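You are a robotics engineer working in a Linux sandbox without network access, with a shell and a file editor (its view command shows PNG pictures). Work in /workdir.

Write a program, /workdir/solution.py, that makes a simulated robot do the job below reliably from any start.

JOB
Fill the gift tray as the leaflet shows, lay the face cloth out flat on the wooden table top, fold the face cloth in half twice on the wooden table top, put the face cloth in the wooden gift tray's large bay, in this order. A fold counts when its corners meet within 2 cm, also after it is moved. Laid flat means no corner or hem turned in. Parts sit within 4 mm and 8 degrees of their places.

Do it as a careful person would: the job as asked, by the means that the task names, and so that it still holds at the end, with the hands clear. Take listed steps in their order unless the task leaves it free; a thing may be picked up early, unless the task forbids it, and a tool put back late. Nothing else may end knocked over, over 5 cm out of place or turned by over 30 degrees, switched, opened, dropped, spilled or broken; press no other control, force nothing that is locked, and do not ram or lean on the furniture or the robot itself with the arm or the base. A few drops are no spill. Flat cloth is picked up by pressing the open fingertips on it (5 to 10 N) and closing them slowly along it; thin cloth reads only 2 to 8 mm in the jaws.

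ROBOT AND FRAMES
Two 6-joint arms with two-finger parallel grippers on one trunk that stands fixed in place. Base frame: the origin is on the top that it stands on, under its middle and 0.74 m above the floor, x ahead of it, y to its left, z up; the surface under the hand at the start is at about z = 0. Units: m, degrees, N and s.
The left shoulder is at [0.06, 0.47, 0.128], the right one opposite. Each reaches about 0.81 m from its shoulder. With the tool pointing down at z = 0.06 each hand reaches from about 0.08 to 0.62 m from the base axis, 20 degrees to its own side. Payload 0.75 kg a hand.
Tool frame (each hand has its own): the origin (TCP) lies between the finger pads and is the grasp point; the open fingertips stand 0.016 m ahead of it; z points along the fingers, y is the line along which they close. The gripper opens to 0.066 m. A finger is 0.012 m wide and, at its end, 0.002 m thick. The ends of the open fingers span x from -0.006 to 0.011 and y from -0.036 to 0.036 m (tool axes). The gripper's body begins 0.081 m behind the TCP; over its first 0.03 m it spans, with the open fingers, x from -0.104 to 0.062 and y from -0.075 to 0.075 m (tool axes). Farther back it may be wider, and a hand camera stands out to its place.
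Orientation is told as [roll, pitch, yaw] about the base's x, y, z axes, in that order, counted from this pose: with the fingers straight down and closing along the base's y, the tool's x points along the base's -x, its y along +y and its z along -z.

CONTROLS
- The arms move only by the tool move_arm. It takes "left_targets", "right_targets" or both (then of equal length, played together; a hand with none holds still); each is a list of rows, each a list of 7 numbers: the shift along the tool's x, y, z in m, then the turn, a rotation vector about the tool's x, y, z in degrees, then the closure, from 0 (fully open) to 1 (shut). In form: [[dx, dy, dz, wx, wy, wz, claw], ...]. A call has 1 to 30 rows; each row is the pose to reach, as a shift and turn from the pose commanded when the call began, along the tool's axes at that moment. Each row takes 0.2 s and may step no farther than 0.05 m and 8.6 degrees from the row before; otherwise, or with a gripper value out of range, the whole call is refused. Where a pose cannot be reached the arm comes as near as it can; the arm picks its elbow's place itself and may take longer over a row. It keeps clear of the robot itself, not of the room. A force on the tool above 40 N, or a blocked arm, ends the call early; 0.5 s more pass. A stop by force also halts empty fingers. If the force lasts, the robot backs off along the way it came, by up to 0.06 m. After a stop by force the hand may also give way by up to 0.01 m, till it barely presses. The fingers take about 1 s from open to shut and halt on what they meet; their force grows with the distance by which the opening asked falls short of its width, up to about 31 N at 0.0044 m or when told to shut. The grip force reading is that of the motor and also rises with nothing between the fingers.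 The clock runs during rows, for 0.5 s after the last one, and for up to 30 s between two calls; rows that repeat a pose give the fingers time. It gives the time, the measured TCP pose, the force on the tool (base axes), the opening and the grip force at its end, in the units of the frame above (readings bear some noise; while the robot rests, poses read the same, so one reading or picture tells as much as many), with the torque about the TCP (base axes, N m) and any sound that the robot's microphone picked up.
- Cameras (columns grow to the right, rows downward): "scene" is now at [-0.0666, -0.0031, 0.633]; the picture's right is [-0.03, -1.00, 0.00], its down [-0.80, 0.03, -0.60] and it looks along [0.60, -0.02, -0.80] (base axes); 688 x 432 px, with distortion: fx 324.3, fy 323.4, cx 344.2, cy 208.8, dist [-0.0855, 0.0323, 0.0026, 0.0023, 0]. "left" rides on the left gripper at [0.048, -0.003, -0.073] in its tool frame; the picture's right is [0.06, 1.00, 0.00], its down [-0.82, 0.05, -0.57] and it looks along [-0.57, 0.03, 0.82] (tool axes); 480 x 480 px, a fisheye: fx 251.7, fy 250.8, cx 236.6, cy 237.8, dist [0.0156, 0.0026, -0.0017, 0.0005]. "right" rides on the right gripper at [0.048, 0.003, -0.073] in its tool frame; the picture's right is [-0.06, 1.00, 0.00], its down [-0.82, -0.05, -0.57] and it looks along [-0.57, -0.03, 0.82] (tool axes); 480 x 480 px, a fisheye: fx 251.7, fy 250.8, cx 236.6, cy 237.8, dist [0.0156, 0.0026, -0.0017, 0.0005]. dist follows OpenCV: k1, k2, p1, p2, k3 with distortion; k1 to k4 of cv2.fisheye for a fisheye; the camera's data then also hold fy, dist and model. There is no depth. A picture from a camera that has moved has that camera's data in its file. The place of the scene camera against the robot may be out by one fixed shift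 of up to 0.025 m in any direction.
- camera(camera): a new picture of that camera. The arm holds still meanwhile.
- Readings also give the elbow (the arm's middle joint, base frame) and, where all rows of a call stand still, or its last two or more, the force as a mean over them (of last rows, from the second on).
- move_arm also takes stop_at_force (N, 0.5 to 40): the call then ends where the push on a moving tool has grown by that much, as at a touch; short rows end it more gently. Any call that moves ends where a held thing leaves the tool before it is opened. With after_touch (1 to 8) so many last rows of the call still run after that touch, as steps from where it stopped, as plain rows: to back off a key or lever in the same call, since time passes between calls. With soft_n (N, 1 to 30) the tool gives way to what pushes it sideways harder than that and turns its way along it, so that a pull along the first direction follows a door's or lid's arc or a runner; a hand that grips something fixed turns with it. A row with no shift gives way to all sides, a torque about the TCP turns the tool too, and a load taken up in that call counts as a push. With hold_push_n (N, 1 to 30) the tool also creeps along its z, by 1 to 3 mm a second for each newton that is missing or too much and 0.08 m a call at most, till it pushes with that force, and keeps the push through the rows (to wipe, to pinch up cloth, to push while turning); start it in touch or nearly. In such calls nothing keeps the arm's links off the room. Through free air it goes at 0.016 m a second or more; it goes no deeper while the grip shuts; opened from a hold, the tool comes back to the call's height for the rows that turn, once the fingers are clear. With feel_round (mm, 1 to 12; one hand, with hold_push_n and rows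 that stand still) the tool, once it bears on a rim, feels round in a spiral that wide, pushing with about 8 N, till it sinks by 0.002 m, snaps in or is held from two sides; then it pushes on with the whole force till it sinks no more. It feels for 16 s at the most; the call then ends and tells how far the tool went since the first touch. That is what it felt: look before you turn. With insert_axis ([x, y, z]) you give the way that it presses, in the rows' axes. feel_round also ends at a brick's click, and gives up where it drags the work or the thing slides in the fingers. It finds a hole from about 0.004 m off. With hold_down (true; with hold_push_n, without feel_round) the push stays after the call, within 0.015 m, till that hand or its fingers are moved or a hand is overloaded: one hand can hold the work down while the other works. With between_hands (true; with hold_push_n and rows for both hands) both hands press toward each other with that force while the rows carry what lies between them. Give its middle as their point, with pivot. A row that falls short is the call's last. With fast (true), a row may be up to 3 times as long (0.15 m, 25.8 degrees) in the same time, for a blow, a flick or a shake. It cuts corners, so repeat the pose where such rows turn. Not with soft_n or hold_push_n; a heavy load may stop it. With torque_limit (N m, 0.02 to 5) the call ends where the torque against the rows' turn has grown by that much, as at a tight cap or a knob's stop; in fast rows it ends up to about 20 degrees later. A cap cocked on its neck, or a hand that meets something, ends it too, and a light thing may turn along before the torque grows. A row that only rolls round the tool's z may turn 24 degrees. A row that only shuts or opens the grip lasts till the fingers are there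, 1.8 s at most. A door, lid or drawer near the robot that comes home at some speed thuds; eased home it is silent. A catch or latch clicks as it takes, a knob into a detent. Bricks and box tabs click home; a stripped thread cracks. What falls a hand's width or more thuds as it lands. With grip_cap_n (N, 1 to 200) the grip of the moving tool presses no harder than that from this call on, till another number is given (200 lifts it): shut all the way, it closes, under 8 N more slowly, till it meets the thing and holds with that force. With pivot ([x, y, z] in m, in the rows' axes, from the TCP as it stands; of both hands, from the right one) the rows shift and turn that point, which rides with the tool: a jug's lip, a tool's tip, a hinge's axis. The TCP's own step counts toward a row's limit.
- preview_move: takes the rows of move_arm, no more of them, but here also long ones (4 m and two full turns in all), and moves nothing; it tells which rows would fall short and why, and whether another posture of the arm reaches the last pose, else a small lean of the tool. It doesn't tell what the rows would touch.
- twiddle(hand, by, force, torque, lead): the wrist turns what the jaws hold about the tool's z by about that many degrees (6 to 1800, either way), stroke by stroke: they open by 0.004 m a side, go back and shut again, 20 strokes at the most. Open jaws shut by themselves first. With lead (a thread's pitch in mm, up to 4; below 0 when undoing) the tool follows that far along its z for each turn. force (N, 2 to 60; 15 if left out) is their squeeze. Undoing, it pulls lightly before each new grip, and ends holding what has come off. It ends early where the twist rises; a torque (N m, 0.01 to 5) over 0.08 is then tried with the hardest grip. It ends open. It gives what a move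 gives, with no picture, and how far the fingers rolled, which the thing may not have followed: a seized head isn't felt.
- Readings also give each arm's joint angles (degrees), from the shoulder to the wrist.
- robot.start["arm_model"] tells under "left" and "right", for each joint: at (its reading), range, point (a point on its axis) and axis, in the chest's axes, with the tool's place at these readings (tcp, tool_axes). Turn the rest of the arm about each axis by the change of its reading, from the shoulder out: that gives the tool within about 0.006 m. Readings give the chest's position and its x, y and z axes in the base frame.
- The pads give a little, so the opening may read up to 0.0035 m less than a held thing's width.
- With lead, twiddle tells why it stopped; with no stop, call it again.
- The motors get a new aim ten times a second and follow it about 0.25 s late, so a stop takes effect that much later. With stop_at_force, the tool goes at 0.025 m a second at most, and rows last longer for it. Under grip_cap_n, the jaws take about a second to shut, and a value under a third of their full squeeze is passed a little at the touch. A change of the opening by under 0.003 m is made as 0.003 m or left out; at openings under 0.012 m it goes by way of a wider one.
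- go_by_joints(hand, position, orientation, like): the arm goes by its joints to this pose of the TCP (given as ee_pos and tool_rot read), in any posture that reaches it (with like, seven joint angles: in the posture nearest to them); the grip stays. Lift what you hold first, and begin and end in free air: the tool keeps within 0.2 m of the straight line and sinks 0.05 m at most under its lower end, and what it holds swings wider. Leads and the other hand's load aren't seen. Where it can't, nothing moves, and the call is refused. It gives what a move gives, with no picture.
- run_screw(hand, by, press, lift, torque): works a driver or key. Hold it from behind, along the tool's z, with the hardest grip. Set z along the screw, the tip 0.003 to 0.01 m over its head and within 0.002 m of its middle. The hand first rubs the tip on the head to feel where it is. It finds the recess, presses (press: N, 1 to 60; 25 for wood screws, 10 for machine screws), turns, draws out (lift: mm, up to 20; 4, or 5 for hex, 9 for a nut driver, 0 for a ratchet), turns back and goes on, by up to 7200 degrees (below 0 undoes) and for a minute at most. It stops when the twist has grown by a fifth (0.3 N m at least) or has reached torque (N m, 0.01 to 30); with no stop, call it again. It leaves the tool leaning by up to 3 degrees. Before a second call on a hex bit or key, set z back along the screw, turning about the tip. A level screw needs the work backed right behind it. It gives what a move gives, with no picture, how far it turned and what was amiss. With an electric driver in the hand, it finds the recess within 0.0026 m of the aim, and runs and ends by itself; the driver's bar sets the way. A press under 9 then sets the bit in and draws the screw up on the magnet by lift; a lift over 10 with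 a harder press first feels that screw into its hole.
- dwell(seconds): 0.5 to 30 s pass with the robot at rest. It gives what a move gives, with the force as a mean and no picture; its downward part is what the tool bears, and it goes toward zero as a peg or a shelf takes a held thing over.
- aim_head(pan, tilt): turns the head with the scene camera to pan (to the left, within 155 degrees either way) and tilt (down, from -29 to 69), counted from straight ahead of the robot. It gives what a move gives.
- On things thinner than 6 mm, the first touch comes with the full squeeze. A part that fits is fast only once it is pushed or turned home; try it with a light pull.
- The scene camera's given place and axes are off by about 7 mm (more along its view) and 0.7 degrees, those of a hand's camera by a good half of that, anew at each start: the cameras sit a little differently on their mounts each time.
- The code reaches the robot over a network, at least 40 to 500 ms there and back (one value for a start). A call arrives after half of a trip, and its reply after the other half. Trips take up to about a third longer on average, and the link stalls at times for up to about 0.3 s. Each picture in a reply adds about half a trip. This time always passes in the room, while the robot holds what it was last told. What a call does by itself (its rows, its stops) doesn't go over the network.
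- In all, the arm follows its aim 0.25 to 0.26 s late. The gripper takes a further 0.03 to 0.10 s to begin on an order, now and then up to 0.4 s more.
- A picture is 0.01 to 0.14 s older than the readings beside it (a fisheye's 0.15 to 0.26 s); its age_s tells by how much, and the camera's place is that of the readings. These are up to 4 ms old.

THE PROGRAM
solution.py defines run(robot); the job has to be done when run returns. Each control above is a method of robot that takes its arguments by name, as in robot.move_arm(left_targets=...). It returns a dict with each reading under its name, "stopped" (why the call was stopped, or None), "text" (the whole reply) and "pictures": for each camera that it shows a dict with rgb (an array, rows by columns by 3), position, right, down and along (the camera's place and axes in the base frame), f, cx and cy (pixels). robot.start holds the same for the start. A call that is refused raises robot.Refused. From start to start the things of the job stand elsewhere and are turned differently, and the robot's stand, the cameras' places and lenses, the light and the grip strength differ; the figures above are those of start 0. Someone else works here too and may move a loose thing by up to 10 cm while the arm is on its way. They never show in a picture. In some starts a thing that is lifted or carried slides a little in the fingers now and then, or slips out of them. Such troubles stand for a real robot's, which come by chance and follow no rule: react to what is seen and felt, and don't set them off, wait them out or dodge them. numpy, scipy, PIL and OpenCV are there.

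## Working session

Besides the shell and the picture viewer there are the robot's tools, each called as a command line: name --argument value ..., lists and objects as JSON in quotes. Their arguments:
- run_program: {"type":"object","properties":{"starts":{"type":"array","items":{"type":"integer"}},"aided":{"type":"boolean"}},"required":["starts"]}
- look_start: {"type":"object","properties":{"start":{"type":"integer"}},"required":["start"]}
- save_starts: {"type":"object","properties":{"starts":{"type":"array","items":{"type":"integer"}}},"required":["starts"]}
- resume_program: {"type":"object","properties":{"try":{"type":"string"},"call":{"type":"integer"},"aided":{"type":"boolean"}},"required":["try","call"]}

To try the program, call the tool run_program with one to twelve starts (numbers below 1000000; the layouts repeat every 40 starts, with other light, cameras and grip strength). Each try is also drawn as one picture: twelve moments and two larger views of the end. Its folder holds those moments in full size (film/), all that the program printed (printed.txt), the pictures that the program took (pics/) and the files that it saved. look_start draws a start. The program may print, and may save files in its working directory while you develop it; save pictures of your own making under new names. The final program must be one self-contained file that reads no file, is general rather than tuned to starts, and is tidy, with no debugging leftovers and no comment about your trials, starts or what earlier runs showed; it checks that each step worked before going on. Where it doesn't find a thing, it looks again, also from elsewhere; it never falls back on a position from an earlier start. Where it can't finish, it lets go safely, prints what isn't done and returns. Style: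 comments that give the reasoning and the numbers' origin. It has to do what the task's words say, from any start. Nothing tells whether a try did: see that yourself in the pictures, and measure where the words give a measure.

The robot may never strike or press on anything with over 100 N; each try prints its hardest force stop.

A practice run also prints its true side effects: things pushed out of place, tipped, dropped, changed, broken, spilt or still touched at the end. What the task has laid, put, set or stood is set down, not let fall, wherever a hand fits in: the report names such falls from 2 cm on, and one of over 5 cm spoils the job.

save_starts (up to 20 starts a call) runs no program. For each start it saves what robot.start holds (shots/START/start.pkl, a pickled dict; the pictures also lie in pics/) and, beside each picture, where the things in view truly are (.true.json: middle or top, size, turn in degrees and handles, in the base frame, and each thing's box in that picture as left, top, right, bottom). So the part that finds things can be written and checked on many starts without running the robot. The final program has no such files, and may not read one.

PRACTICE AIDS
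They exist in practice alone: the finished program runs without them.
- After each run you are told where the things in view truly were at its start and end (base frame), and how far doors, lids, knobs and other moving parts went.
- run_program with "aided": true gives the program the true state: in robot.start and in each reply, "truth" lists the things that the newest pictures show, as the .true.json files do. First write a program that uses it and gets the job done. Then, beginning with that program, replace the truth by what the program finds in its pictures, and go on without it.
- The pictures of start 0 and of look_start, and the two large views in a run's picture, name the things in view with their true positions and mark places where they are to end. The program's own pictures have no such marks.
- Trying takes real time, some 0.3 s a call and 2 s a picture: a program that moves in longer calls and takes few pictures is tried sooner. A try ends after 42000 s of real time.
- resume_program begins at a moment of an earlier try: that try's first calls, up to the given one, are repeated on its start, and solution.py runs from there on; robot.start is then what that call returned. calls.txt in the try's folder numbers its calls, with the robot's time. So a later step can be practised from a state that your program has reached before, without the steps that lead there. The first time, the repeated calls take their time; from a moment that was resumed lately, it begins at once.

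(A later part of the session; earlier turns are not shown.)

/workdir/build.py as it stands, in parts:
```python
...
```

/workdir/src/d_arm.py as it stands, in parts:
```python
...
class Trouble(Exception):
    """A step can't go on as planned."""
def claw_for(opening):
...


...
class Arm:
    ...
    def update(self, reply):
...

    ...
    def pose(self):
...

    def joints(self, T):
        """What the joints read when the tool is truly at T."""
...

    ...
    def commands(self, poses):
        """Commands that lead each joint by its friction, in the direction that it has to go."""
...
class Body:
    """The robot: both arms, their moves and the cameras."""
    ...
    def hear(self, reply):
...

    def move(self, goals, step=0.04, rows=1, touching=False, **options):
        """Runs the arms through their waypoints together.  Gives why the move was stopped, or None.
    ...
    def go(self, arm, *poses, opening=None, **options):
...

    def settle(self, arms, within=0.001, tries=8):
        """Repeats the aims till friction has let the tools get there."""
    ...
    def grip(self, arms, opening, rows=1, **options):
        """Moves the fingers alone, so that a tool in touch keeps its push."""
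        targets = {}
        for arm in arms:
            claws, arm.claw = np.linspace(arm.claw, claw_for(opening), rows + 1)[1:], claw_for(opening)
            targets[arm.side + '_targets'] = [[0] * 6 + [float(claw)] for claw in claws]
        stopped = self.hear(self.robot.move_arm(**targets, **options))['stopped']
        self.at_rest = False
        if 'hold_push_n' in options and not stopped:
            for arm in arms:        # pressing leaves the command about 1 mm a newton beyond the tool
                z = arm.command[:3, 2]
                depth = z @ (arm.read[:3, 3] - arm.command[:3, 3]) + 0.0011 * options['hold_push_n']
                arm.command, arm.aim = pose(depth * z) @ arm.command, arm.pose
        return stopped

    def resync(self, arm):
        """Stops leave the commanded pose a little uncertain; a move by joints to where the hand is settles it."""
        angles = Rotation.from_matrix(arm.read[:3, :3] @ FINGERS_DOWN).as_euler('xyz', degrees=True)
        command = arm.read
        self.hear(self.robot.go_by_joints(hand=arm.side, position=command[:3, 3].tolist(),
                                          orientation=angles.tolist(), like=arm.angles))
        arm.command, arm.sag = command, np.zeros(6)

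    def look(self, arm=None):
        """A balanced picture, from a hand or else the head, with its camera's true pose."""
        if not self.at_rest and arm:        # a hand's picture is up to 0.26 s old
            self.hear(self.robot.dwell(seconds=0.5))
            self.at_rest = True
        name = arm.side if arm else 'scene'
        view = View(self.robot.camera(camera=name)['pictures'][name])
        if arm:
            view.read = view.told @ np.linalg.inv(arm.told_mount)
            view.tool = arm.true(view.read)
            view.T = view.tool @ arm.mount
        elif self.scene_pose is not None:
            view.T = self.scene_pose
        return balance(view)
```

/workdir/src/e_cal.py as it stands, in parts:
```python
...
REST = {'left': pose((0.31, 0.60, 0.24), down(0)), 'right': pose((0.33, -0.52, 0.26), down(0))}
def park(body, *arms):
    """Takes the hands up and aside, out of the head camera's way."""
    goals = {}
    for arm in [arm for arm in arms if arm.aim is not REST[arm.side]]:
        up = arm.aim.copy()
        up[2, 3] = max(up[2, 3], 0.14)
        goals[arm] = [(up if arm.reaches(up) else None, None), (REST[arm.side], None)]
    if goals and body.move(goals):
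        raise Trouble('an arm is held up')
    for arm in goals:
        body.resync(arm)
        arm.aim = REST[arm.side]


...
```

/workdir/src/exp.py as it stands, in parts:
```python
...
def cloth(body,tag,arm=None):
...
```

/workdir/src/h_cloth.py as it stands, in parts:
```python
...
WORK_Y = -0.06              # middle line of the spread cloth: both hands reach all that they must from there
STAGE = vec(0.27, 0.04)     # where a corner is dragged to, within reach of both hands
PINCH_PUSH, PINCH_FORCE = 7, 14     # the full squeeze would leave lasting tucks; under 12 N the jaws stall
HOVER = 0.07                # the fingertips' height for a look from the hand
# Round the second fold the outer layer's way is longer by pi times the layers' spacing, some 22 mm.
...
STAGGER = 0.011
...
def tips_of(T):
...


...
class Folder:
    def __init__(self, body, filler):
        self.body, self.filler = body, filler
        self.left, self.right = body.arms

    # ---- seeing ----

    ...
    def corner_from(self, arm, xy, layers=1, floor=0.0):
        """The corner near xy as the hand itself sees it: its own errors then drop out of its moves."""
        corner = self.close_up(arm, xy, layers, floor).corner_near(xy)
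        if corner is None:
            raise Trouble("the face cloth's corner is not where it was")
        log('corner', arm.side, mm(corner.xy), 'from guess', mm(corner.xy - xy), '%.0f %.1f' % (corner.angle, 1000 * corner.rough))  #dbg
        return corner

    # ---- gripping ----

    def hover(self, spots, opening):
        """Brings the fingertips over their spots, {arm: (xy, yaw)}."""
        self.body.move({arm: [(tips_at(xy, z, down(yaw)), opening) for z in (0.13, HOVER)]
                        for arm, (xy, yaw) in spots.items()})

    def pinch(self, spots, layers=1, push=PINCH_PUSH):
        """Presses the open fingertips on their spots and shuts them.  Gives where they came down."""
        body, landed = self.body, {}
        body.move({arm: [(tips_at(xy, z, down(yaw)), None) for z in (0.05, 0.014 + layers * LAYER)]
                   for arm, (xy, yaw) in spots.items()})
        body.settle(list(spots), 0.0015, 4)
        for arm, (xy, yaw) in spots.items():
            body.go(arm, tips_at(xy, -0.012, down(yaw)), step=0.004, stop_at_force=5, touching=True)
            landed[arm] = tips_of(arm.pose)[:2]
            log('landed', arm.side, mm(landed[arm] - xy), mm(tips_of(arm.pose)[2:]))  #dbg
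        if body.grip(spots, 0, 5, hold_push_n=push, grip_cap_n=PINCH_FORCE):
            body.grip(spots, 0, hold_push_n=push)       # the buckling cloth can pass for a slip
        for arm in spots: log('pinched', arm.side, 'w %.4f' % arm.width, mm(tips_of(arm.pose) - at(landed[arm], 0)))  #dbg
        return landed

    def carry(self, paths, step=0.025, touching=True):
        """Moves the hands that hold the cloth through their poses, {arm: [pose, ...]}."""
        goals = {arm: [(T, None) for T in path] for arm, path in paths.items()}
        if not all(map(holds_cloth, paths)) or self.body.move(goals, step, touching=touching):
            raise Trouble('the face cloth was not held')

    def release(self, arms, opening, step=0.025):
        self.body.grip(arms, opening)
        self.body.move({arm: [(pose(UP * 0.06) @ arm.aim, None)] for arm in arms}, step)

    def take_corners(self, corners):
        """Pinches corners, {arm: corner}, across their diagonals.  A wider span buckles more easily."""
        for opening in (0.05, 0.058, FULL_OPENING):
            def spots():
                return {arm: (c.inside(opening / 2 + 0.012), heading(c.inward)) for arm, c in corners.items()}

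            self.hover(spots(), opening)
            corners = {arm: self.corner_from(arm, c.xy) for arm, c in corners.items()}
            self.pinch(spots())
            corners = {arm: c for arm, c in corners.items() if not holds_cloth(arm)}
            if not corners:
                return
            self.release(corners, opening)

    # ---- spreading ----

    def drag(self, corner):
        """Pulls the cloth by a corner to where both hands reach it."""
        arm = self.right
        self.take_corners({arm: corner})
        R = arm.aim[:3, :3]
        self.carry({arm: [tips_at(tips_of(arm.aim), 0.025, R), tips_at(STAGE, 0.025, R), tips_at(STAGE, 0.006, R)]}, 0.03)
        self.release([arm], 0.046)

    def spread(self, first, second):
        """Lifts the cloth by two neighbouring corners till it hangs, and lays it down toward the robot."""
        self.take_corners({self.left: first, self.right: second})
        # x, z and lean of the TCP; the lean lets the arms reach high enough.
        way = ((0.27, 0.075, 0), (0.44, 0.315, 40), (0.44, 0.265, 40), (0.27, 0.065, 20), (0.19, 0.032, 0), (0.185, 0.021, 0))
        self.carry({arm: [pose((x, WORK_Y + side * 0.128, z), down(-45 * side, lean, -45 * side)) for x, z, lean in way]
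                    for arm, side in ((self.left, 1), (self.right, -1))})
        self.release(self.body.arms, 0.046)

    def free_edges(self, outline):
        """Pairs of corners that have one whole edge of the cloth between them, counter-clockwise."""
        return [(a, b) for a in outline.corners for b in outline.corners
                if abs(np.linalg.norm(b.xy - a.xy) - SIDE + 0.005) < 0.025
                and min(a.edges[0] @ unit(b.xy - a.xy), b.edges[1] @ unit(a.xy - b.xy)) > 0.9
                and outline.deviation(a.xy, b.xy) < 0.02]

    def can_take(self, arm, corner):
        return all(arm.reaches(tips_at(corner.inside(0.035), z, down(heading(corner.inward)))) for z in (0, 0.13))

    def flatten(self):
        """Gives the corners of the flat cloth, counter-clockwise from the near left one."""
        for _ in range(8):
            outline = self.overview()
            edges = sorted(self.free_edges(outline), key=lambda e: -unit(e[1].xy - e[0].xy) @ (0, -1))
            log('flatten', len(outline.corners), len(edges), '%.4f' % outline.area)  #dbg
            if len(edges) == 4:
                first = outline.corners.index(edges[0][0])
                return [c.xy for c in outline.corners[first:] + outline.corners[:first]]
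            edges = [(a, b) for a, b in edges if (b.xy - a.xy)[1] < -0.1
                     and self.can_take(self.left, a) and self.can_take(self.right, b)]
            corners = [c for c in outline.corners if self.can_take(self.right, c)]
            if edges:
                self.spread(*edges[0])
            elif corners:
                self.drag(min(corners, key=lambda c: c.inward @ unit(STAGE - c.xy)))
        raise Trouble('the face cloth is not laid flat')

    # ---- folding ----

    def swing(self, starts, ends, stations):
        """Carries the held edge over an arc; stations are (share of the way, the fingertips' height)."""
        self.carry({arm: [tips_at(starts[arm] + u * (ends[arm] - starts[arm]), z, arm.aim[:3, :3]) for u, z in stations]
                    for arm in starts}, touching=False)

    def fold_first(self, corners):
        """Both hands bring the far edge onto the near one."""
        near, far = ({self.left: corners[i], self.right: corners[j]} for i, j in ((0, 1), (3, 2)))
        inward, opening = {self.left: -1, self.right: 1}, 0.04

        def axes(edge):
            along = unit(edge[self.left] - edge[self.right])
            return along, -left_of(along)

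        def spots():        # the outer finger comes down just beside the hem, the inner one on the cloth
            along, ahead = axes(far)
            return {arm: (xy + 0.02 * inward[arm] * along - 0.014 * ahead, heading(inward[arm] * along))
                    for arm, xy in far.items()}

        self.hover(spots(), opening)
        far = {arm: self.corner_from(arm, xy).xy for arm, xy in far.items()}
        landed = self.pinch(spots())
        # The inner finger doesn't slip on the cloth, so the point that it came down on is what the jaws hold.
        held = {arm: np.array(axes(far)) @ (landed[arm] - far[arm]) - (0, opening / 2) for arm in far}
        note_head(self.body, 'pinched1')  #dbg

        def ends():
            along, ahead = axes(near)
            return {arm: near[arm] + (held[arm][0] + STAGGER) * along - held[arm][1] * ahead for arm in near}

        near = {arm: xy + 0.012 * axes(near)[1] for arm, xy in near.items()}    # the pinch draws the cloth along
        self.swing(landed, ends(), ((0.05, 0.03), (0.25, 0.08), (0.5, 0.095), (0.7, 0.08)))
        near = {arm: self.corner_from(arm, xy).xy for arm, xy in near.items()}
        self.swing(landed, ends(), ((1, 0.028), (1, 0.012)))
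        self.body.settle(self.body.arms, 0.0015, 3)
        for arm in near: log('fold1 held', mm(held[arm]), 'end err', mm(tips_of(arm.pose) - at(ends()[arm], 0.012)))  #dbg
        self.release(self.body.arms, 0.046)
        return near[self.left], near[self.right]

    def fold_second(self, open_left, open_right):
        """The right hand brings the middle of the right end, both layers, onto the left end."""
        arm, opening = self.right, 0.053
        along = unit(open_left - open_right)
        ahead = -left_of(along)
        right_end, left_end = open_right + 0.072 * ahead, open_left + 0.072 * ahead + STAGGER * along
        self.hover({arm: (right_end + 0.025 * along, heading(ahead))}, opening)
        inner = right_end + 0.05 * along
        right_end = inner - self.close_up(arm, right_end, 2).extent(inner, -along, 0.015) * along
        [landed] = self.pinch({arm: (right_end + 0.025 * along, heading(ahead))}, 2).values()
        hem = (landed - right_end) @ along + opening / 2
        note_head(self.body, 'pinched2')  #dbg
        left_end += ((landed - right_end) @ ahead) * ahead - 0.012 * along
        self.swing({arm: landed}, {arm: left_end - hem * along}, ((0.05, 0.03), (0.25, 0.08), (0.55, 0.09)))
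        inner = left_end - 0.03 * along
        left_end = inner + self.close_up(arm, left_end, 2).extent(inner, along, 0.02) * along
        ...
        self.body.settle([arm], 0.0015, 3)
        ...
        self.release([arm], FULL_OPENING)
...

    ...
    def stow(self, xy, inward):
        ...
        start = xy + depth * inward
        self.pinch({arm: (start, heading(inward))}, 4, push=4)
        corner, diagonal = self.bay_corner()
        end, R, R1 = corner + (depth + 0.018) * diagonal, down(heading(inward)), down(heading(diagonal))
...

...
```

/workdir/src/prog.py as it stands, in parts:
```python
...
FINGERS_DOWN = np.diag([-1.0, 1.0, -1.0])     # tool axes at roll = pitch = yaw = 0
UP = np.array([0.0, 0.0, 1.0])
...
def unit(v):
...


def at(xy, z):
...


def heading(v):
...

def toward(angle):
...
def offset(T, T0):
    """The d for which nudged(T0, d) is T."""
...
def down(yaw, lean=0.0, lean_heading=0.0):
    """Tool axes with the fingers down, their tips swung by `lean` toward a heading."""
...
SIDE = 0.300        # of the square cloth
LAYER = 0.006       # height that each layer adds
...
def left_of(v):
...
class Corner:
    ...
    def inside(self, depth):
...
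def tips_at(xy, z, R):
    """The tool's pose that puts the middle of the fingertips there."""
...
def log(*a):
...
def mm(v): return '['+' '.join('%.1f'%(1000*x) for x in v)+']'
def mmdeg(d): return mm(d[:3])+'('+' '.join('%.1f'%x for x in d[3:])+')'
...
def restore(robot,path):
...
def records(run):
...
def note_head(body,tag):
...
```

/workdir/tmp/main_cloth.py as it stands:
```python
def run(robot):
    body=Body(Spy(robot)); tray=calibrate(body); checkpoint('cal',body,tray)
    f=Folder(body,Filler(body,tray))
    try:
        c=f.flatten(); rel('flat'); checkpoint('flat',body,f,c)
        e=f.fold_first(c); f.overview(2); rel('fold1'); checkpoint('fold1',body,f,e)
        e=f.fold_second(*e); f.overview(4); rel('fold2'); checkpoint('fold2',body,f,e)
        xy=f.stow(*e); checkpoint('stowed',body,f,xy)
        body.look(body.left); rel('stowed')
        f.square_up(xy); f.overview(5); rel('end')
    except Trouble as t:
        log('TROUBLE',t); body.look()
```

View /workdir/tmp/m.png

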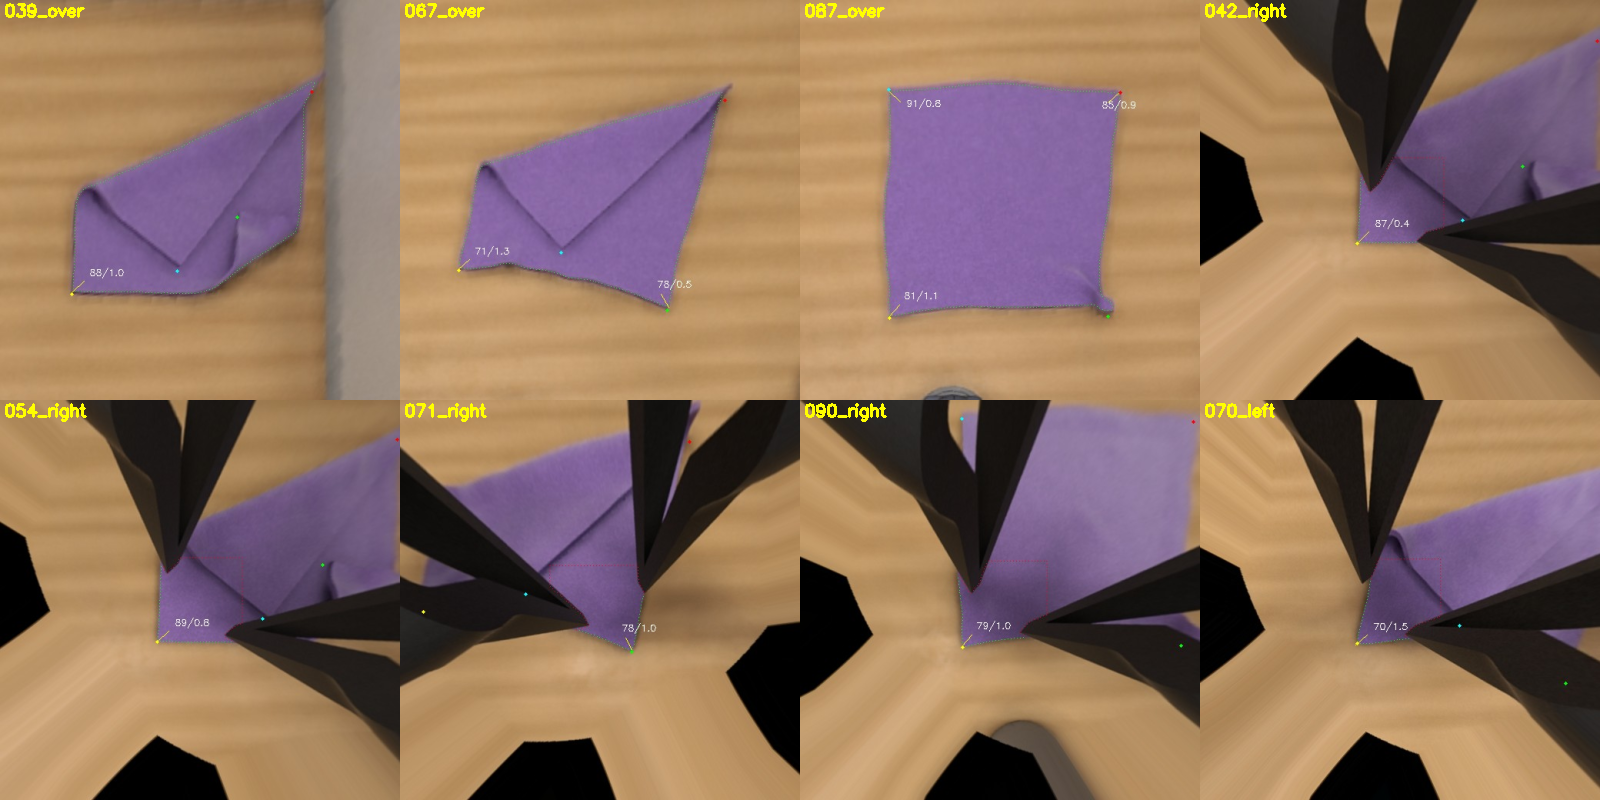

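```bash
cd /workdir; python3 - <<'E'
import cv2,glob,numpy as np
ims=[]
for f,c in (('runs/031_start0/k087_over.jpg',(300,300,460,460)),(sorted(glob.glob('runs/031_start36/k083_over.jpg'))[0],(60,60,460,460)),(sorted(glob.glob('runs/031_start36/k098_over.jpg'))[0],(60,60,460,460))):
    im=cv2.imread(f)[c[1]:c[3],c[0]:c[2]]; ims.append(cv2.resize(im,(500,500),interpolation=cv2.INTER_CUBIC))
cv2.imwrite('tmp/m.png',np.hstack(ims))
E
ls runs/031_start0/film runs/031_start36/film; sed -n '/ 63 /,$p' runs/031_start36/log.txt | grep -v "  [lr] 1 aim" | cut -c1-170 | head -30; python3 - <<'E'
import sys; sys.path.insert(0,'/workdir/src')
from prog import *
R=records('031_start0')
for i in (49,61,79,80,81,97): 
    r=R[i][2]; print(i,[l for l in r['text'].split('\n') if not l.startswith(('time','left_','right_','chest','head','left j','right j'))],r['left_force'],r['right_force'],r['left_finger_force'],r['right_finger_force'])
E
```

```text
runs/031_start0/film:
00_0s.png
01_12s.png
02_24s.png
03_41s.png
04_46s.png
05_60s.png
06_71s.png
07_91s.png
08_101s.png
09_122s.png
10_132s.png
11_149s.png

runs/031_start36/film:
00_0s.png
01_15s.png
02_33s.png
03_49s.png
04_61s.png
05_77s.png
06_91s.png
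07_102s.png
08_123s.png
09_142s.png
10_171s.png
11_190s.png
 63 101.9   see over area 0.0567 c3[-5.5 0.6] c0[-4.2 -1.4] | true [[186, -194, 3], [455, -281, 23], [266, -59, 9], [257, 76, 3]] 0.66
 63 101.9 flatten 2 1 0.0567
 64 106.7    l 17 aim [273.9 43.5 86.0] err [-0.3 3.1 -8.4](1.4 0.1 -0.2) w 0.0500 
 64 106.7    r 17 aim [217.2 -176.9 86.0] err [-0.5 -1.9 -5.3](-0.8 0.3 -0.2) w 0.0494 
 66 108.0   see left area 0.0099 c3[-8.4 1.8] | true [[186, -194, 3], [455, -281, 23], [266, -59, 9], [257, 76, 3]] 0.66
 66 108.0 corner left [248.6 77.8] from guess [-2.9 1.2] 79 1.8
 67 108.0   see right area 0.0085 c0[-2.1 1.5] | true [[186, -194, 3], [455, -281, 23], [266, -59, 9], [257, 76, 3]] 0.66
 67 108.0 corner right [183.9 -192.5] from guess [2.1 3.0] 78 0.8
 68 110.2    l 2 aim [271.3 44.9 36.0] err [0.0 4.5 -9.8](1.0 0.2 0.2) w 0.0500 
 68 110.2    r 2 aim [219.6 -174.4 36.0] err [-0.2 -4.3 -5.3](-0.7 0.3 -0.2) w 0.0494 
 73 116.7    l 8 aim [272.6 41.9 19.8] err [1.2 -3.0 15.8](-0.9 -0.6 0.1) w 0.0500 stopped in row 8 (left hand): the force on the tool changed by as much as was asked; th
 73 116.7 landed left [1.4 -3.3] [3.7]
 74 118.8    r 8 aim [218.0 -176.4 21.2] err [-1.6 -2.0 17.2](-0.5 0.4 0.2) w 0.0494 stopped in row 5 (right hand): the force on the tool changed by as much as was asked;
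 74 118.8 landed right [-1.7 -2.2] [5.2]
 75 123.1 pinched left w 0.0050 [1.5 -7.1 2.9]
 75 123.1 pinched right w 0.0047 [0.8 1.7 4.8]
 76 129.9    l 30 aim [250.0 68.0 56.8] err [-5.1 -12.4 17.1](-2.6 -0.8 -1.5) w 0.0052 
 76 129.9    r 30 aim [250.0 -188.0 56.8] err [-4.6 5.3 11.6](0.6 0.4 0.9) w 0.0048 
 77 131.5    l 4 aim [185.0 68.0 21.0] err [-2.1 -14.0 15.0](-3.2 -0.5 -0.6) w 0.0053 
 77 131.5    r 4 aim [185.0 -188.0 21.0] err [-3.6 6.3 12.9](1.0 0.2 0.8) w 0.0048 
 79 135.6    l 3 aim [185.0 68.0 81.0] err [1.5 1.7 7.5](-3.8 -0.5 -1.2) w 0.0458 
 79 135.6    r 3 aim [185.0 -188.0 81.0] err [-1.2 -2.4 9.1](-0.7 0.5 0.1) w 0.0464 
 80 139.6    l 16 aim [310.0 600.0 240.0] err [16.8 6.2 -14.1](-3.8 0.6 -0.0) w 0.0458 
 80 139.6    r 16 aim [330.0 -520.0 260.0] err [5.9 -2.1 9.3](-1.6 -1.4 -0.1) w 0.0464 
 83 141.6   see over area 0.0800 c1[-6.9 2.2] c2[-8.9 0.5] | true [[151, -209, 16], [444, -207, 3], [433, 94, 3], [154, 76, 3]] 0.95
 83 141.6 flatten 2 1 0.0800
 84 147.6    r 23 aim [410.2 -175.3 86.0] err [-2.4 -1.3 -7.4](-0.7 1.1 0.1) w 0.0494 
 86 148.8   see right area 0.0102 c1[-2.9 3.2] | true [[151, -209, 16], [444, -207, 3], [433, 94, 3], [154, 76, 3]] 0.95
 86 148.8 corner right [441.1 -203.8] from guess [4.0 1.0] 84 0.5
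 87 150.6    r 2 aim [414.5 -174.0 36.0] err [-1.0 -2.1 -7.1](-0.8 0.5 -0.2) w 0.0494 
49 [] [2.1, -0.4, 0.6] [1.1, 1.6, 3.3] 0.0 24.1
61 [] [1.2, -0.4, 1.6] [0.5, -0.1, 9.9] 0.0 16.4
79 [] [1.3, -3.5, 12.1] [-0.8, -1.7, 9.2] 15.7 15.4
80 [] [-1.5, 0.9, 0.0] [-2.2, -0.7, -1.9] 15.3 15.2
81 [] [0.1, -7.6, 2.5] [0.4, 7.4, 2.8] 14.4 15.2
97 [] [1.4, 0.1, 1.6] [1.2, 6.9, 11.8] 0.0 14.6
```

View /workdir/tmp/m.png

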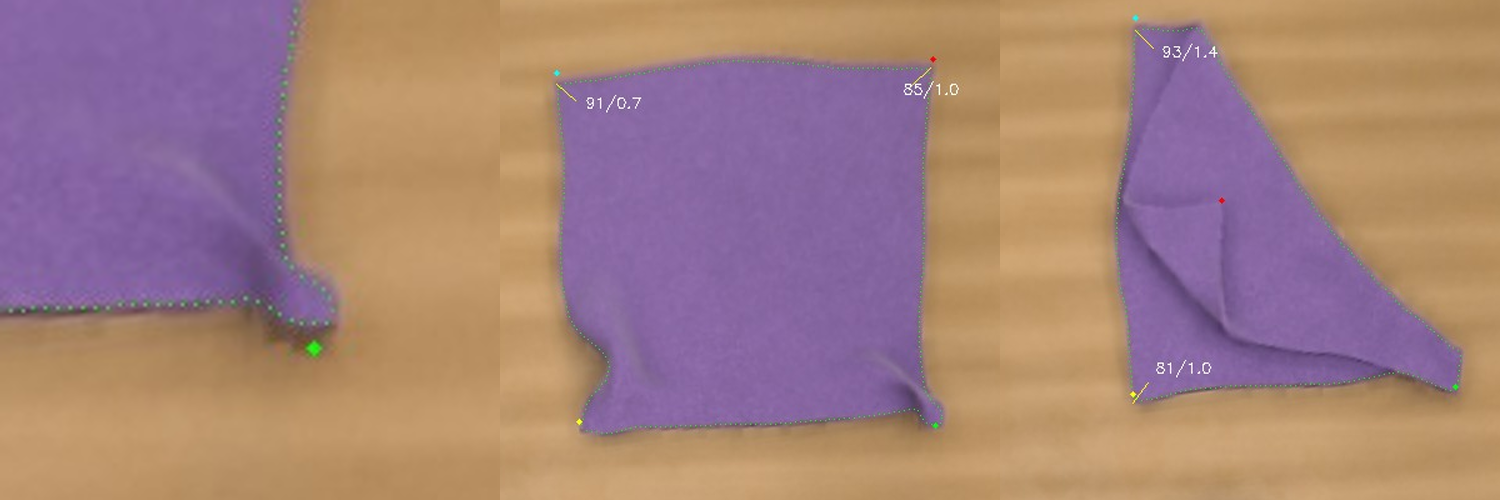

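```bash
cd /workdir; python3 - <<'E'
s=open('src/d_arm.py').read()
old=s[s.index("    def resync(self, arm):"):s.index("    def look(self")]
new='''    def rejoin(self, arm, T):
        """A short free move by joints.  Unlike rows it names its end outright, so it settles
        the commanded pose, which stops and pressing leave uncertain by a centimetre."""
        [command] = arm.commands([T])
        angles = Rotation.from_matrix(command[:3, :3] @ FINGERS_DOWN).as_euler('xyz', degrees=True)
        stopped = self.hear(self.robot.go_by_joints(hand=arm.side, position=command[:3, 3].tolist(),
                                                    orientation=angles.tolist(), like=arm.angles))['stopped']
        self.at_rest = False
        arm.command, arm.aim = (arm.read, arm.pose) if stopped else (command, T)
        log('   %s rejoin aim %s err %s w %.4f %s' % (arm.side[0], mm(T[:3, 3]), mmdeg(offset(arm.pose, T)), arm.width, (stopped or '')[:150]))  #dbg
        return stopped

'''
s=s.replace(old,new)
s=s.replace("""        if 'hold_push_n' in options and not stopped:
            for arm in arms:        # pressing leaves the command about 1 mm a newton beyond the tool
                z = arm.command[:3, 2]
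                depth = z @ (arm.read[:3, 3] - arm.command[:3, 3]) + 0.0011 * options['hold_push_n']
                arm.command, arm.aim = pose(depth * z) @ arm.command, arm.pose
""","")
open('src/d_arm.py','w').write(s)
s=open('src/e_cal.py').read()
s=s.replace("""        body.resync(arm)
        arm.aim = REST[arm.side]
""","""        body.rejoin(arm, REST[arm.side])
""")
open('src/e_cal.py','w').write(s)
E
cat >> src/exp.py <<'E'
def resume(robot,path):
    """restore the calibration from a checkpoint and take the arms from where they are"""
    objs=restore(robot,path); body=objs[0]; STATE['calls']=0
    r=body.robot.dwell(seconds=0.5)
    for arm in body.arms:
        arm.update(r); arm.command=arm.read; arm.aim=arm.pose; arm.claw=claw_for(arm.width) if arm.width>0.02 else 1.0
        body.rejoin(arm,arm.pose)
    return objs
E
cat > tmp/e1.py <<'E'
from exp import *
def run(robot):
    body,tray=resume(robot,'031_start0/cp_cal.pkl'); L,Rr=body.arms
    C=cloth(body,'start'); c=C[0,:2]
    def views(tag):
        body.go(Rr,tips_at(c+0.03*toward(45),0.06,down(45)),opening=0.066); cloth(body,tag,Rr)
        body.go(Rr,tips_at(c-0.02*toward(45),0.04,down(45,30,45))); cloth(body,tag,Rr)
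    views('a')
    body.robot.dwell(seconds=15); cloth(body,'wait',Rr)
    # spread the ridge: shut fingers press on it and open
    g=c+0.03*toward(45)
    body.go(Rr,tips_at(g,0.05,down(45)),opening=0.0); body.go(Rr,tips_at(g,0.006,down(45)),step=0.008,touching=True)
    body.grip([Rr],0,4,hold_push_n=4); cloth(body,'pressed',Rr)
    body.grip([Rr],0.04,4,hold_push_n=4); cloth(body,'opened',Rr)
    body.rejoin(Rr,tips_at(g,0.04,down(45))); views('b')
    park(body,Rr); cloth(body,'end')
E
python3 build.py dev tmp/e1.py
```

```text
(no output)
```

resume_program --try "031_start0" --call 87 --aided true

```text
start 0: the program ran to its end; ended at 185 s after 30 calls; force stops 0; side effects: none; picture: runs/032_start0/film.png
truly, at the start (base frame, m): wooden gift tray middle [0.31, 0.455, 0.018], turned -90.0 degrees; slatted soap dish middle [0.486, 0.535, 0.024], turned -90.0 degrees; blossom bath soap middle [0.486, 0.445, 0.021], turned -90.0 degrees; hand balm tin middle [0.479, 0.377, 0.025], turned -112.0 degrees; face cloth middle [0.468, -0.38, 0.007], its own corners [[0.454, -0.43, 0.008], [0.617, -0.527, 0.024], [0.384, -0.352, 0.008], [0.354, -0.215, 0.003]], 63% lying open; wooden table top top [0.346, 0.12, 0.0], turned -90.0 degrees; wooden gift tray's large bay top [0.31, 0.502, 0.006], turned -90.0 degrees; gift board middle [0.486, 0.45, 0.004], turned -90.0 degrees; bath gift leaflet middle [0.636, 0.55, 0.133], turned -90.0 degrees; microwave door middle [0.346, -0.804, 0.311], turned to 0.0 degrees (shut 0.0, open 100.0)
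truly, at the end (base frame, m): wooden gift tray middle [0.31, 0.455, 0.018], turned -90.0 degrees; slatted soap dish middle [0.486, 0.535, 0.024], turned -90.0 degrees; blossom bath soap middle [0.486, 0.445, 0.021], turned -90.0 degrees; hand balm tin middle [0.479, 0.377, 0.025], turned -112.0 degrees; face cloth middle [0.301, -0.063, 0.003], its own corners [[0.15, -0.204, 0.004], [0.441, -0.222, 0.003], [0.445, 0.079, 0.003], [0.148, 0.078, 0.003]], 99% lying open; wooden table top top [0.346, 0.12, 0.0], turned -90.0 degrees; wooden gift tray's large bay top [0.31, 0.502, 0.006], turned -90.0 degrees; microwave door middle [0.346, -0.804, 0.311], turned to 0.0 degrees (shut 0.0, open 100.0); gift board middle [0.486, 0.45, 0.004], turned -90.0 degrees; bath gift leaflet middle [0.636, 0.55, 0.133], turned -90.0 degrees; top left sink unit drawer middle [0.375, -0.891, 0.047], slid to 0.0 (shut 0.0, open 0.475)
truly, parts that move: microwave door turns from 0 (shut) to 100 (open) degrees: 0 at the start, 0 to 0 on the way, 0 at the end; top left sink unit drawer slides from 0 (shut) to 475 (open) mm: 0 at the start, 0 to 0 on the way, 0 at the end
```

```bash
cd /workdir; cat runs/032_start0/log.txt | cut -c1-170; python3 tmp/ks.py 032 '' 4 400 0.3,0.2,0.8,0.9 0.15,0.15,0.85,0.85
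```

```text
  2 133.8    l rejoin aim [306.2 595.6 251.1] err [-0.7 -0.2 -0.7](-0.1 0.1 -0.0) w 0.0458 
  3 134.8    r rejoin aim [329.7 -518.7 264.8] err [-0.1 0.0 -0.4](0.0 -0.0 -0.0) w 0.0461 
  4 134.8 CLOTH start [[2, -284, 14], [293, -300, 0], [297, 1, 0]] [0.148 0.078 0.003] max 419 top 0.02 0.98
  5 137.9    r 11 aim [173.3 -182.7 76.0] err [-1.7 -6.7 -4.3](-1.2 0.3 0.1) w 0.0643 
  7 139.1 CLOTH a [[2, -284, 14], [293, -300, 0], [297, 1, 0]] [0.148 0.078 0.003] max 419 top 0.02 0.98
  8 141.3    r 5 aim [132.0 -224.0 55.4] err [-0.0 4.1 2.6](0.6 0.1 0.1) w 0.0643 
 10 142.5 CLOTH a [[2, -284, 14], [293, -300, 0], [297, 1, 0]] [0.148 0.078 0.003] max 419 top 0.02 0.98
 12 158.4 CLOTH wait [[2, -284, 14], [293, -300, 0], [297, 1, 0]] [0.148 0.078 0.003] max 419 top 0.02 0.98
 13 160.3    r 5 aim [173.3 -182.7 66.0] err [-1.7 -0.9 -4.5](-0.3 0.2 0.1) w 0.0371 
 14 162.3    r 6 aim [173.3 -182.7 22.0] err [1.4 2.2 0.2](0.0 0.0 0.3) w 0.0029 
 17 165.0 CLOTH pressed [[4, -283, 8], [293, -300, 0], [297, 1, 0]] [0.148 0.078 0.003] max 419 top 0.011 0.98
 20 173.3 CLOTH opened [[7, -278, 0], [293, -300, 0], [297, 1, 0]] [0.148 0.078 0.003] max 419 top 0.018 0.98
 21 174.6    r rejoin aim [173.3 -182.7 56.0] err [0.0 0.0 -2.7](-0.8 0.3 -0.0) w 0.0397 
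 22 175.5    r 1 aim [173.3 -182.7 76.0] err [-0.2 -0.4 -2.5](-0.4 0.2 0.2) w 0.0659 
 24 176.7 CLOTH b [[2, -282, 1], [293, -300, 0], [297, 1, 0]] [0.148 0.078 0.003] max 419 top 0.012 0.99
 25 178.6    r 5 aim [132.0 -224.0 55.4] err [0.0 3.8 5.1](0.7 0.5 -0.5) w 0.0659 
 27 179.8 CLOTH b [[2, -282, 1], [293, -300, 0], [297, 1, 0]] [0.148 0.078 0.003] max 419 top 0.012 0.99
 28 183.3    r 13 aim [330.0 -520.0 260.0] err [-2.4 -2.8 -3.4](-1.4 1.0 -0.8) w 0.0659 
 29 184.2    r rejoin aim [330.0 -520.0 260.0] err [-0.1 -2.2 -1.5](-0.3 0.4 -0.3) w 0.0659 
 30 184.2 CLOTH end [[2, -282, 1], [293, -300, 0], [297, 1, 0]] [0.148 0.078 0.003] max 419 top 0.012 0.99
```

View /workdir/tmp/m.png

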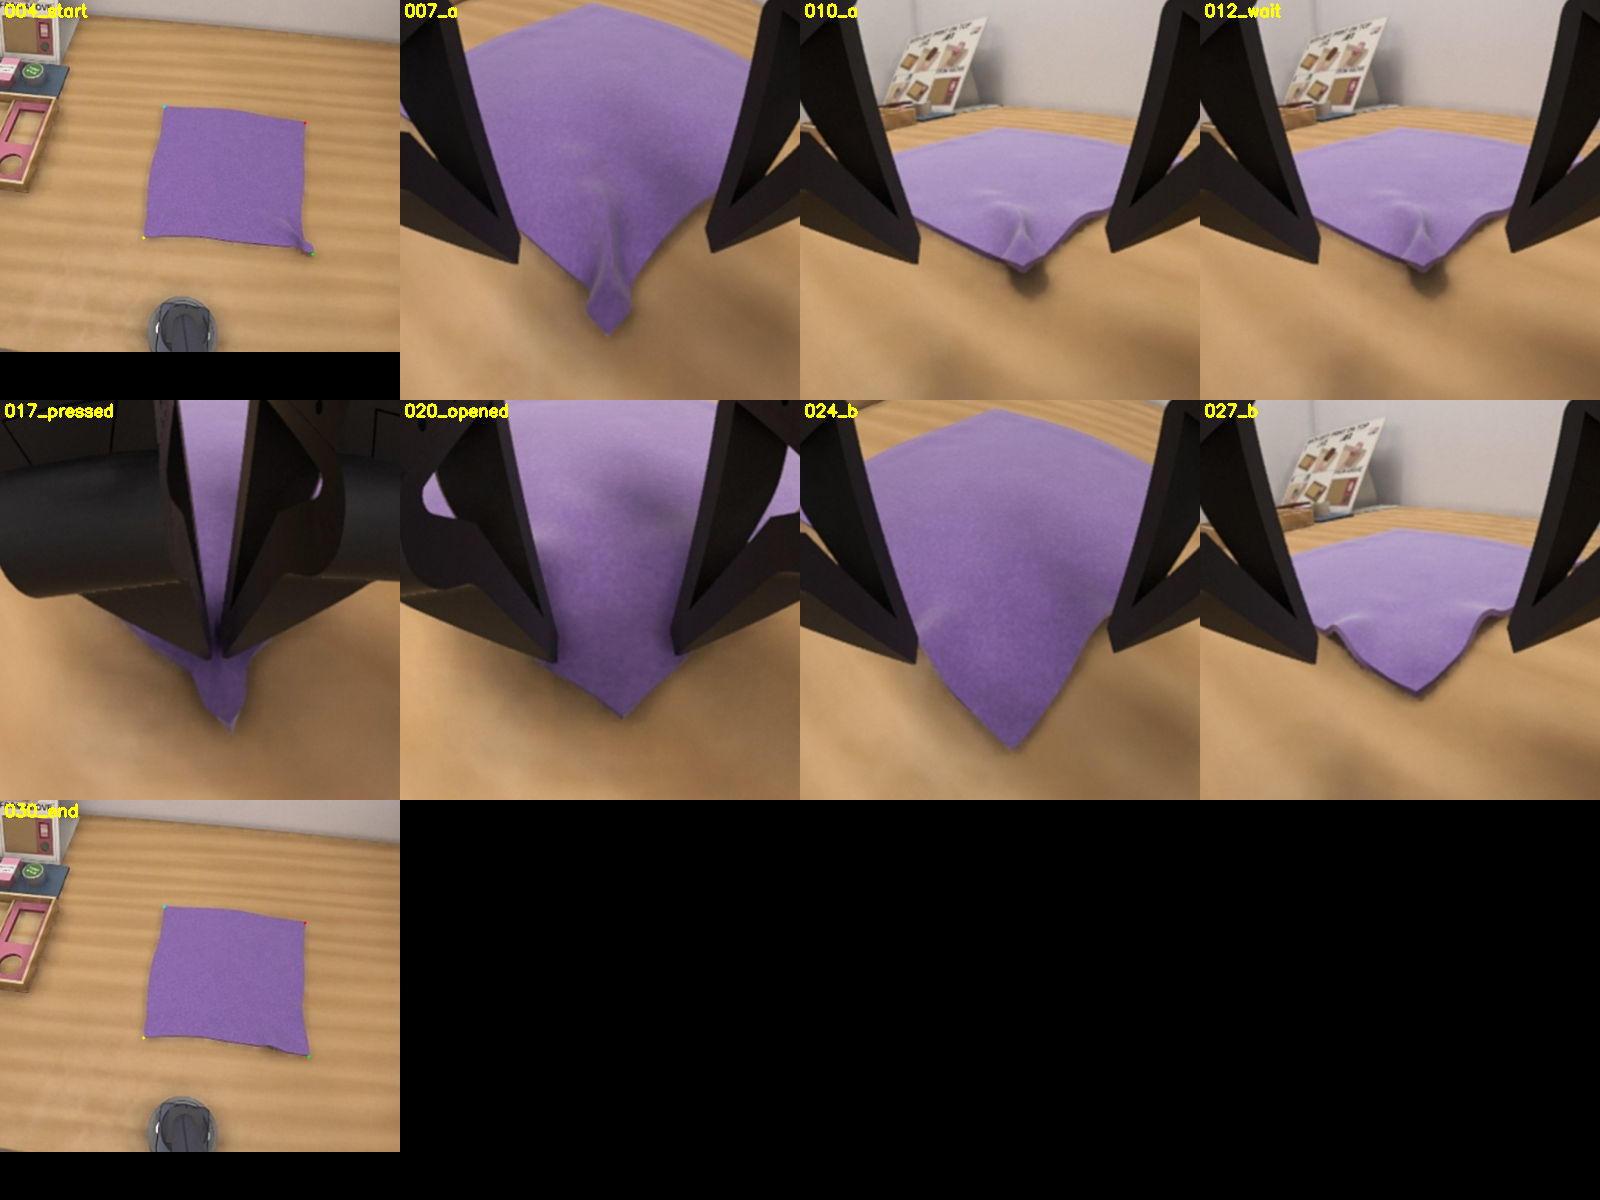

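```bash
cd /workdir
python3 - <<'E'
s=open('src/h_cloth.py').read()
a=s.index("    # ---- gripping ----"); b=s.index("    def free_edges")
s=s[:a]+'''    # ---- gripping ----

    def hover(self, spots, opening):
        """Brings the fingertips over their spots, {arm: (xy, yaw)}."""
        self.body.move({arm: [(tips_at(xy, z, down(yaw)), opening) for z in (0.13, HOVER)]
                        for arm, (xy, yaw) in spots.items()})

    def press(self, spots, height, push):
        """Presses the fingertips on their spots, where the cloth is that high.  Gives where they came down."""
        def lower(*heights, **options):
            self.body.move({arm: [(tips_at(xy, z, down(yaw)), None) for z in heights]
                            for arm, (xy, yaw) in spots.items()}, **options)

        lower(0.05, height + 0.014)
        self.body.settle(list(spots), 0.002, 4)
        lower(height - 0.002, step=0.006, touching=True)
        self.body.grip(spots, None, 5, hold_push_n=push)
        for arm, (xy, _) in spots.items(): log('landed', arm.side, mm(tips_of(arm.pose) - at(xy, 0)), STATE['reply'][arm.side + '_force'])  #dbg
        return {arm: tips_of(arm.pose)[:2] for arm in spots}

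    def lift(self, arms, height):
        for arm in arms:
            self.body.rejoin(arm, pose(UP * height) @ arm.pose)

    def pinch(self, arms, push=PINCH_PUSH, force=PINCH_FORCE):
        """Shuts the pressed fingers slowly and lifts what they have got off the table."""
        if self.body.grip(arms, 0, 5, hold_push_n=push, grip_cap_n=force):
            self.body.grip(arms, 0, hold_push_n=push)       # the buckling cloth can pass for a slip
        for arm in arms: log('pinched', arm.side, 'w %.4f' % arm.width, mm(tips_of(arm.pose)), STATE['reply'][arm.side + '_finger_force'])  #dbg
        self.lift(arms, 0.012)

    def carry(self, paths, step=0.025, touching=False):
        """Moves the hands that hold the cloth through their poses, {arm: [pose, ...]}."""
        goals = {arm: [(T, None) for T in path] for arm, path in paths.items()}
        if not all(map(holds_cloth, paths)) or self.body.move(goals, step, touching=touching):
            raise Trouble('the face cloth was not held')

    def release(self, arms, opening, step=0.025):
        self.body.grip(arms, opening)
        self.body.move({arm: [(pose(UP * 0.06) @ arm.aim, None)] for arm in arms}, step)

    def take_hem(self, ends, across):
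        """Both hands pinch the hem between two corners, {arm: xy}; the cloth lies toward `across` of it.

        The outer finger comes down just beside the hem.  The inner one doesn't slip on the cloth, so its
        spot is what the jaws hold.  Gives that spot from each corner: along the hem to the left, and across.
        """
        def axes():
            along = unit(ends[self.left] - ends[self.right])
            return np.array([along, left_of(along) * np.sign(left_of(along) @ across)])

        def spots():
            return {arm: (ends[arm] + (-0.022 * side, 0.014) @ axes(), heading(-side * axes()[0]))
                    for arm, side in self.sides.items()}

        self.hover(spots(), HEM_OPENING)
        ends = {arm: self.corner_from(arm, xy).xy for arm, xy in ends.items()}
        landed = self.press(spots(), LAYER, PINCH_PUSH)
        held = {arm: axes() @ (landed[arm] - ends[arm]) + (0, arm.width / 2) for arm in ends}
        self.pinch(list(ends), force=HEM_FORCE)
        return held

    # ---- spreading ----

    def slide(self, corner):
        """Presses on a corner and draws the cloth to where both hands reach it: it grips the fingers
        better than the table."""
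        arm, yaw = self.right, heading(corner.inward)
        self.hover({arm: (corner.inside(0.045), yaw)}, 0.02)
        self.press({arm: (self.corner_from(arm, corner.xy).inside(0.045), yaw)}, LAYER, SLIDE_PUSH)
        self.body.go(arm, tips_at(STAGE, tips_of(arm.aim)[2], down(yaw)), step=0.02, touching=True, hold_push_n=SLIDE_PUSH)
        self.lift([arm], 0.04)

    def spread(self, first, second):
        """Lifts the cloth by the hem between two corners till it hangs, and lays it down toward the robot."""
        held = self.take_hem({self.left: first.xy, self.right: second.xy}, first.inward + second.inward)
        half = (SIDE + held[self.left][0] - held[self.right][0]) / 2 - 0.003

        def both(*way):     # x, z and lean of the fingertips; the lean lets the arms reach high enough
            return {arm: [tips_at((x, WORK_Y + side * half), z, down(-90 * side, lean, -45 * side)) for x, z, lean in way]
                    for arm, side in self.sides.items()}

        self.carry(both((0.27, 0.06, 0), (0.445, 0.305, 40), (0.445, 0.255, 40), (0.275, 0.05, 20), (0.20, 0.016, 0)))
        self.carry(both((0.19, 0.003, 0)), 0.008, touching=True)
        # The pinch is undone in touch, with the inner finger at rest: that irons its crease out.
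        self.body.move({arm: [(T, HEM_OPENING)] for arm, [T] in both((0.19 - HEM_OPENING / 2, 0.003, 0)).items()},
                       rows=6, touching=True)
        self.lift(self.body.arms, 0.04)

'''+s[b:]
s=s.replace("self.drag(min","self.slide(min")
s=s.replace("        self.left, self.right = body.arms\n","        self.left, self.right = body.arms\n        self.sides = {self.left: 1, self.right: -1}\n")
s=s.replace("HOVER = 0.07 ","HEM_FORCE, HEM_OPENING, SLIDE_PUSH = 10, 0.04, 4\nHOVER = 0.07 ")
a=s.index("        near, far = ("); b=s.index("        near = {arm: self.corner_from(arm, xy).xy for arm, xy in near.items()}")
s=s[:a]+'''        near, far = ({self.left: corners[i], self.right: corners[j]} for i, j in ((0, 1), (3, 2)))
        held = self.take_hem(far, corners[0] - corners[3])
        note_head(self.body, 'pinched1')  #dbg

        def ends():
            along = unit(near[self.left] - near[self.right])
            return {arm: near[arm] + (held[arm][0] + STAGGER) * along - held[arm][1] * left_of(along) for arm in near}

        starts = {arm: tips_of(arm.aim)[:2] for arm in far}
        near = {arm: xy + 0.012 * unit(corners[3] - corners[0]) for arm, xy in near.items()}    # the pinch draws the cloth along
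        self.swing(starts, ends(), ((0.05, 0.03), (0.25, 0.08), (0.5, 0.095), (0.7, 0.08)))
'''+s[b:]
s=s.replace("self.swing(landed, ends(), ((1, 0.028), (1, 0.012)))","self.swing(starts, ends(), ((1, 0.028), (1, 0.012)))")
s=s.replace("""                    for arm in starts}, touching=False)""","""                    for arm in starts})""")
s=s.replace("""        [landed] = self.pinch({arm: (right_end + 0.025 * along, heading(ahead))}, 2).values()
        hem = (landed - right_end) @ along + opening / 2
""","""        landed = self.press({arm: (right_end + 0.025 * along, heading(ahead))}, 2 * LAYER, PINCH_PUSH)[arm]
        hem = (landed - right_end) @ along + arm.width / 2
        self.pinch([arm])
""")
s=s.replace("""        self.pinch({arm: (start, heading(inward))}, 4, push=4)
""","""        self.press({arm: (start, heading(inward))}, LAYER, 4)
        self.pinch([arm], 4)
""")
open('src/h_cloth.py','w').write(s)
s=open('src/d_arm.py').read()
s=s.replace("""            claws, arm.claw = np.linspace(arm.claw, claw_for(opening), rows + 1)[1:], claw_for(opening)
""","""            claws = np.linspace(arm.claw, arm.claw if opening is None else claw_for(opening), rows + 1)[1:]
            arm.claw = claws[-1]
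""")
open('src/d_arm.py','w').write(s)
E
sed -i 's/except Trouble as t:/except (Trouble,robot.Refused) as t:/' tmp/main_cloth.py
python3 build.py dev tmp/main_cloth.py && python3 -c "import solution"
```

```text
(no output)
```

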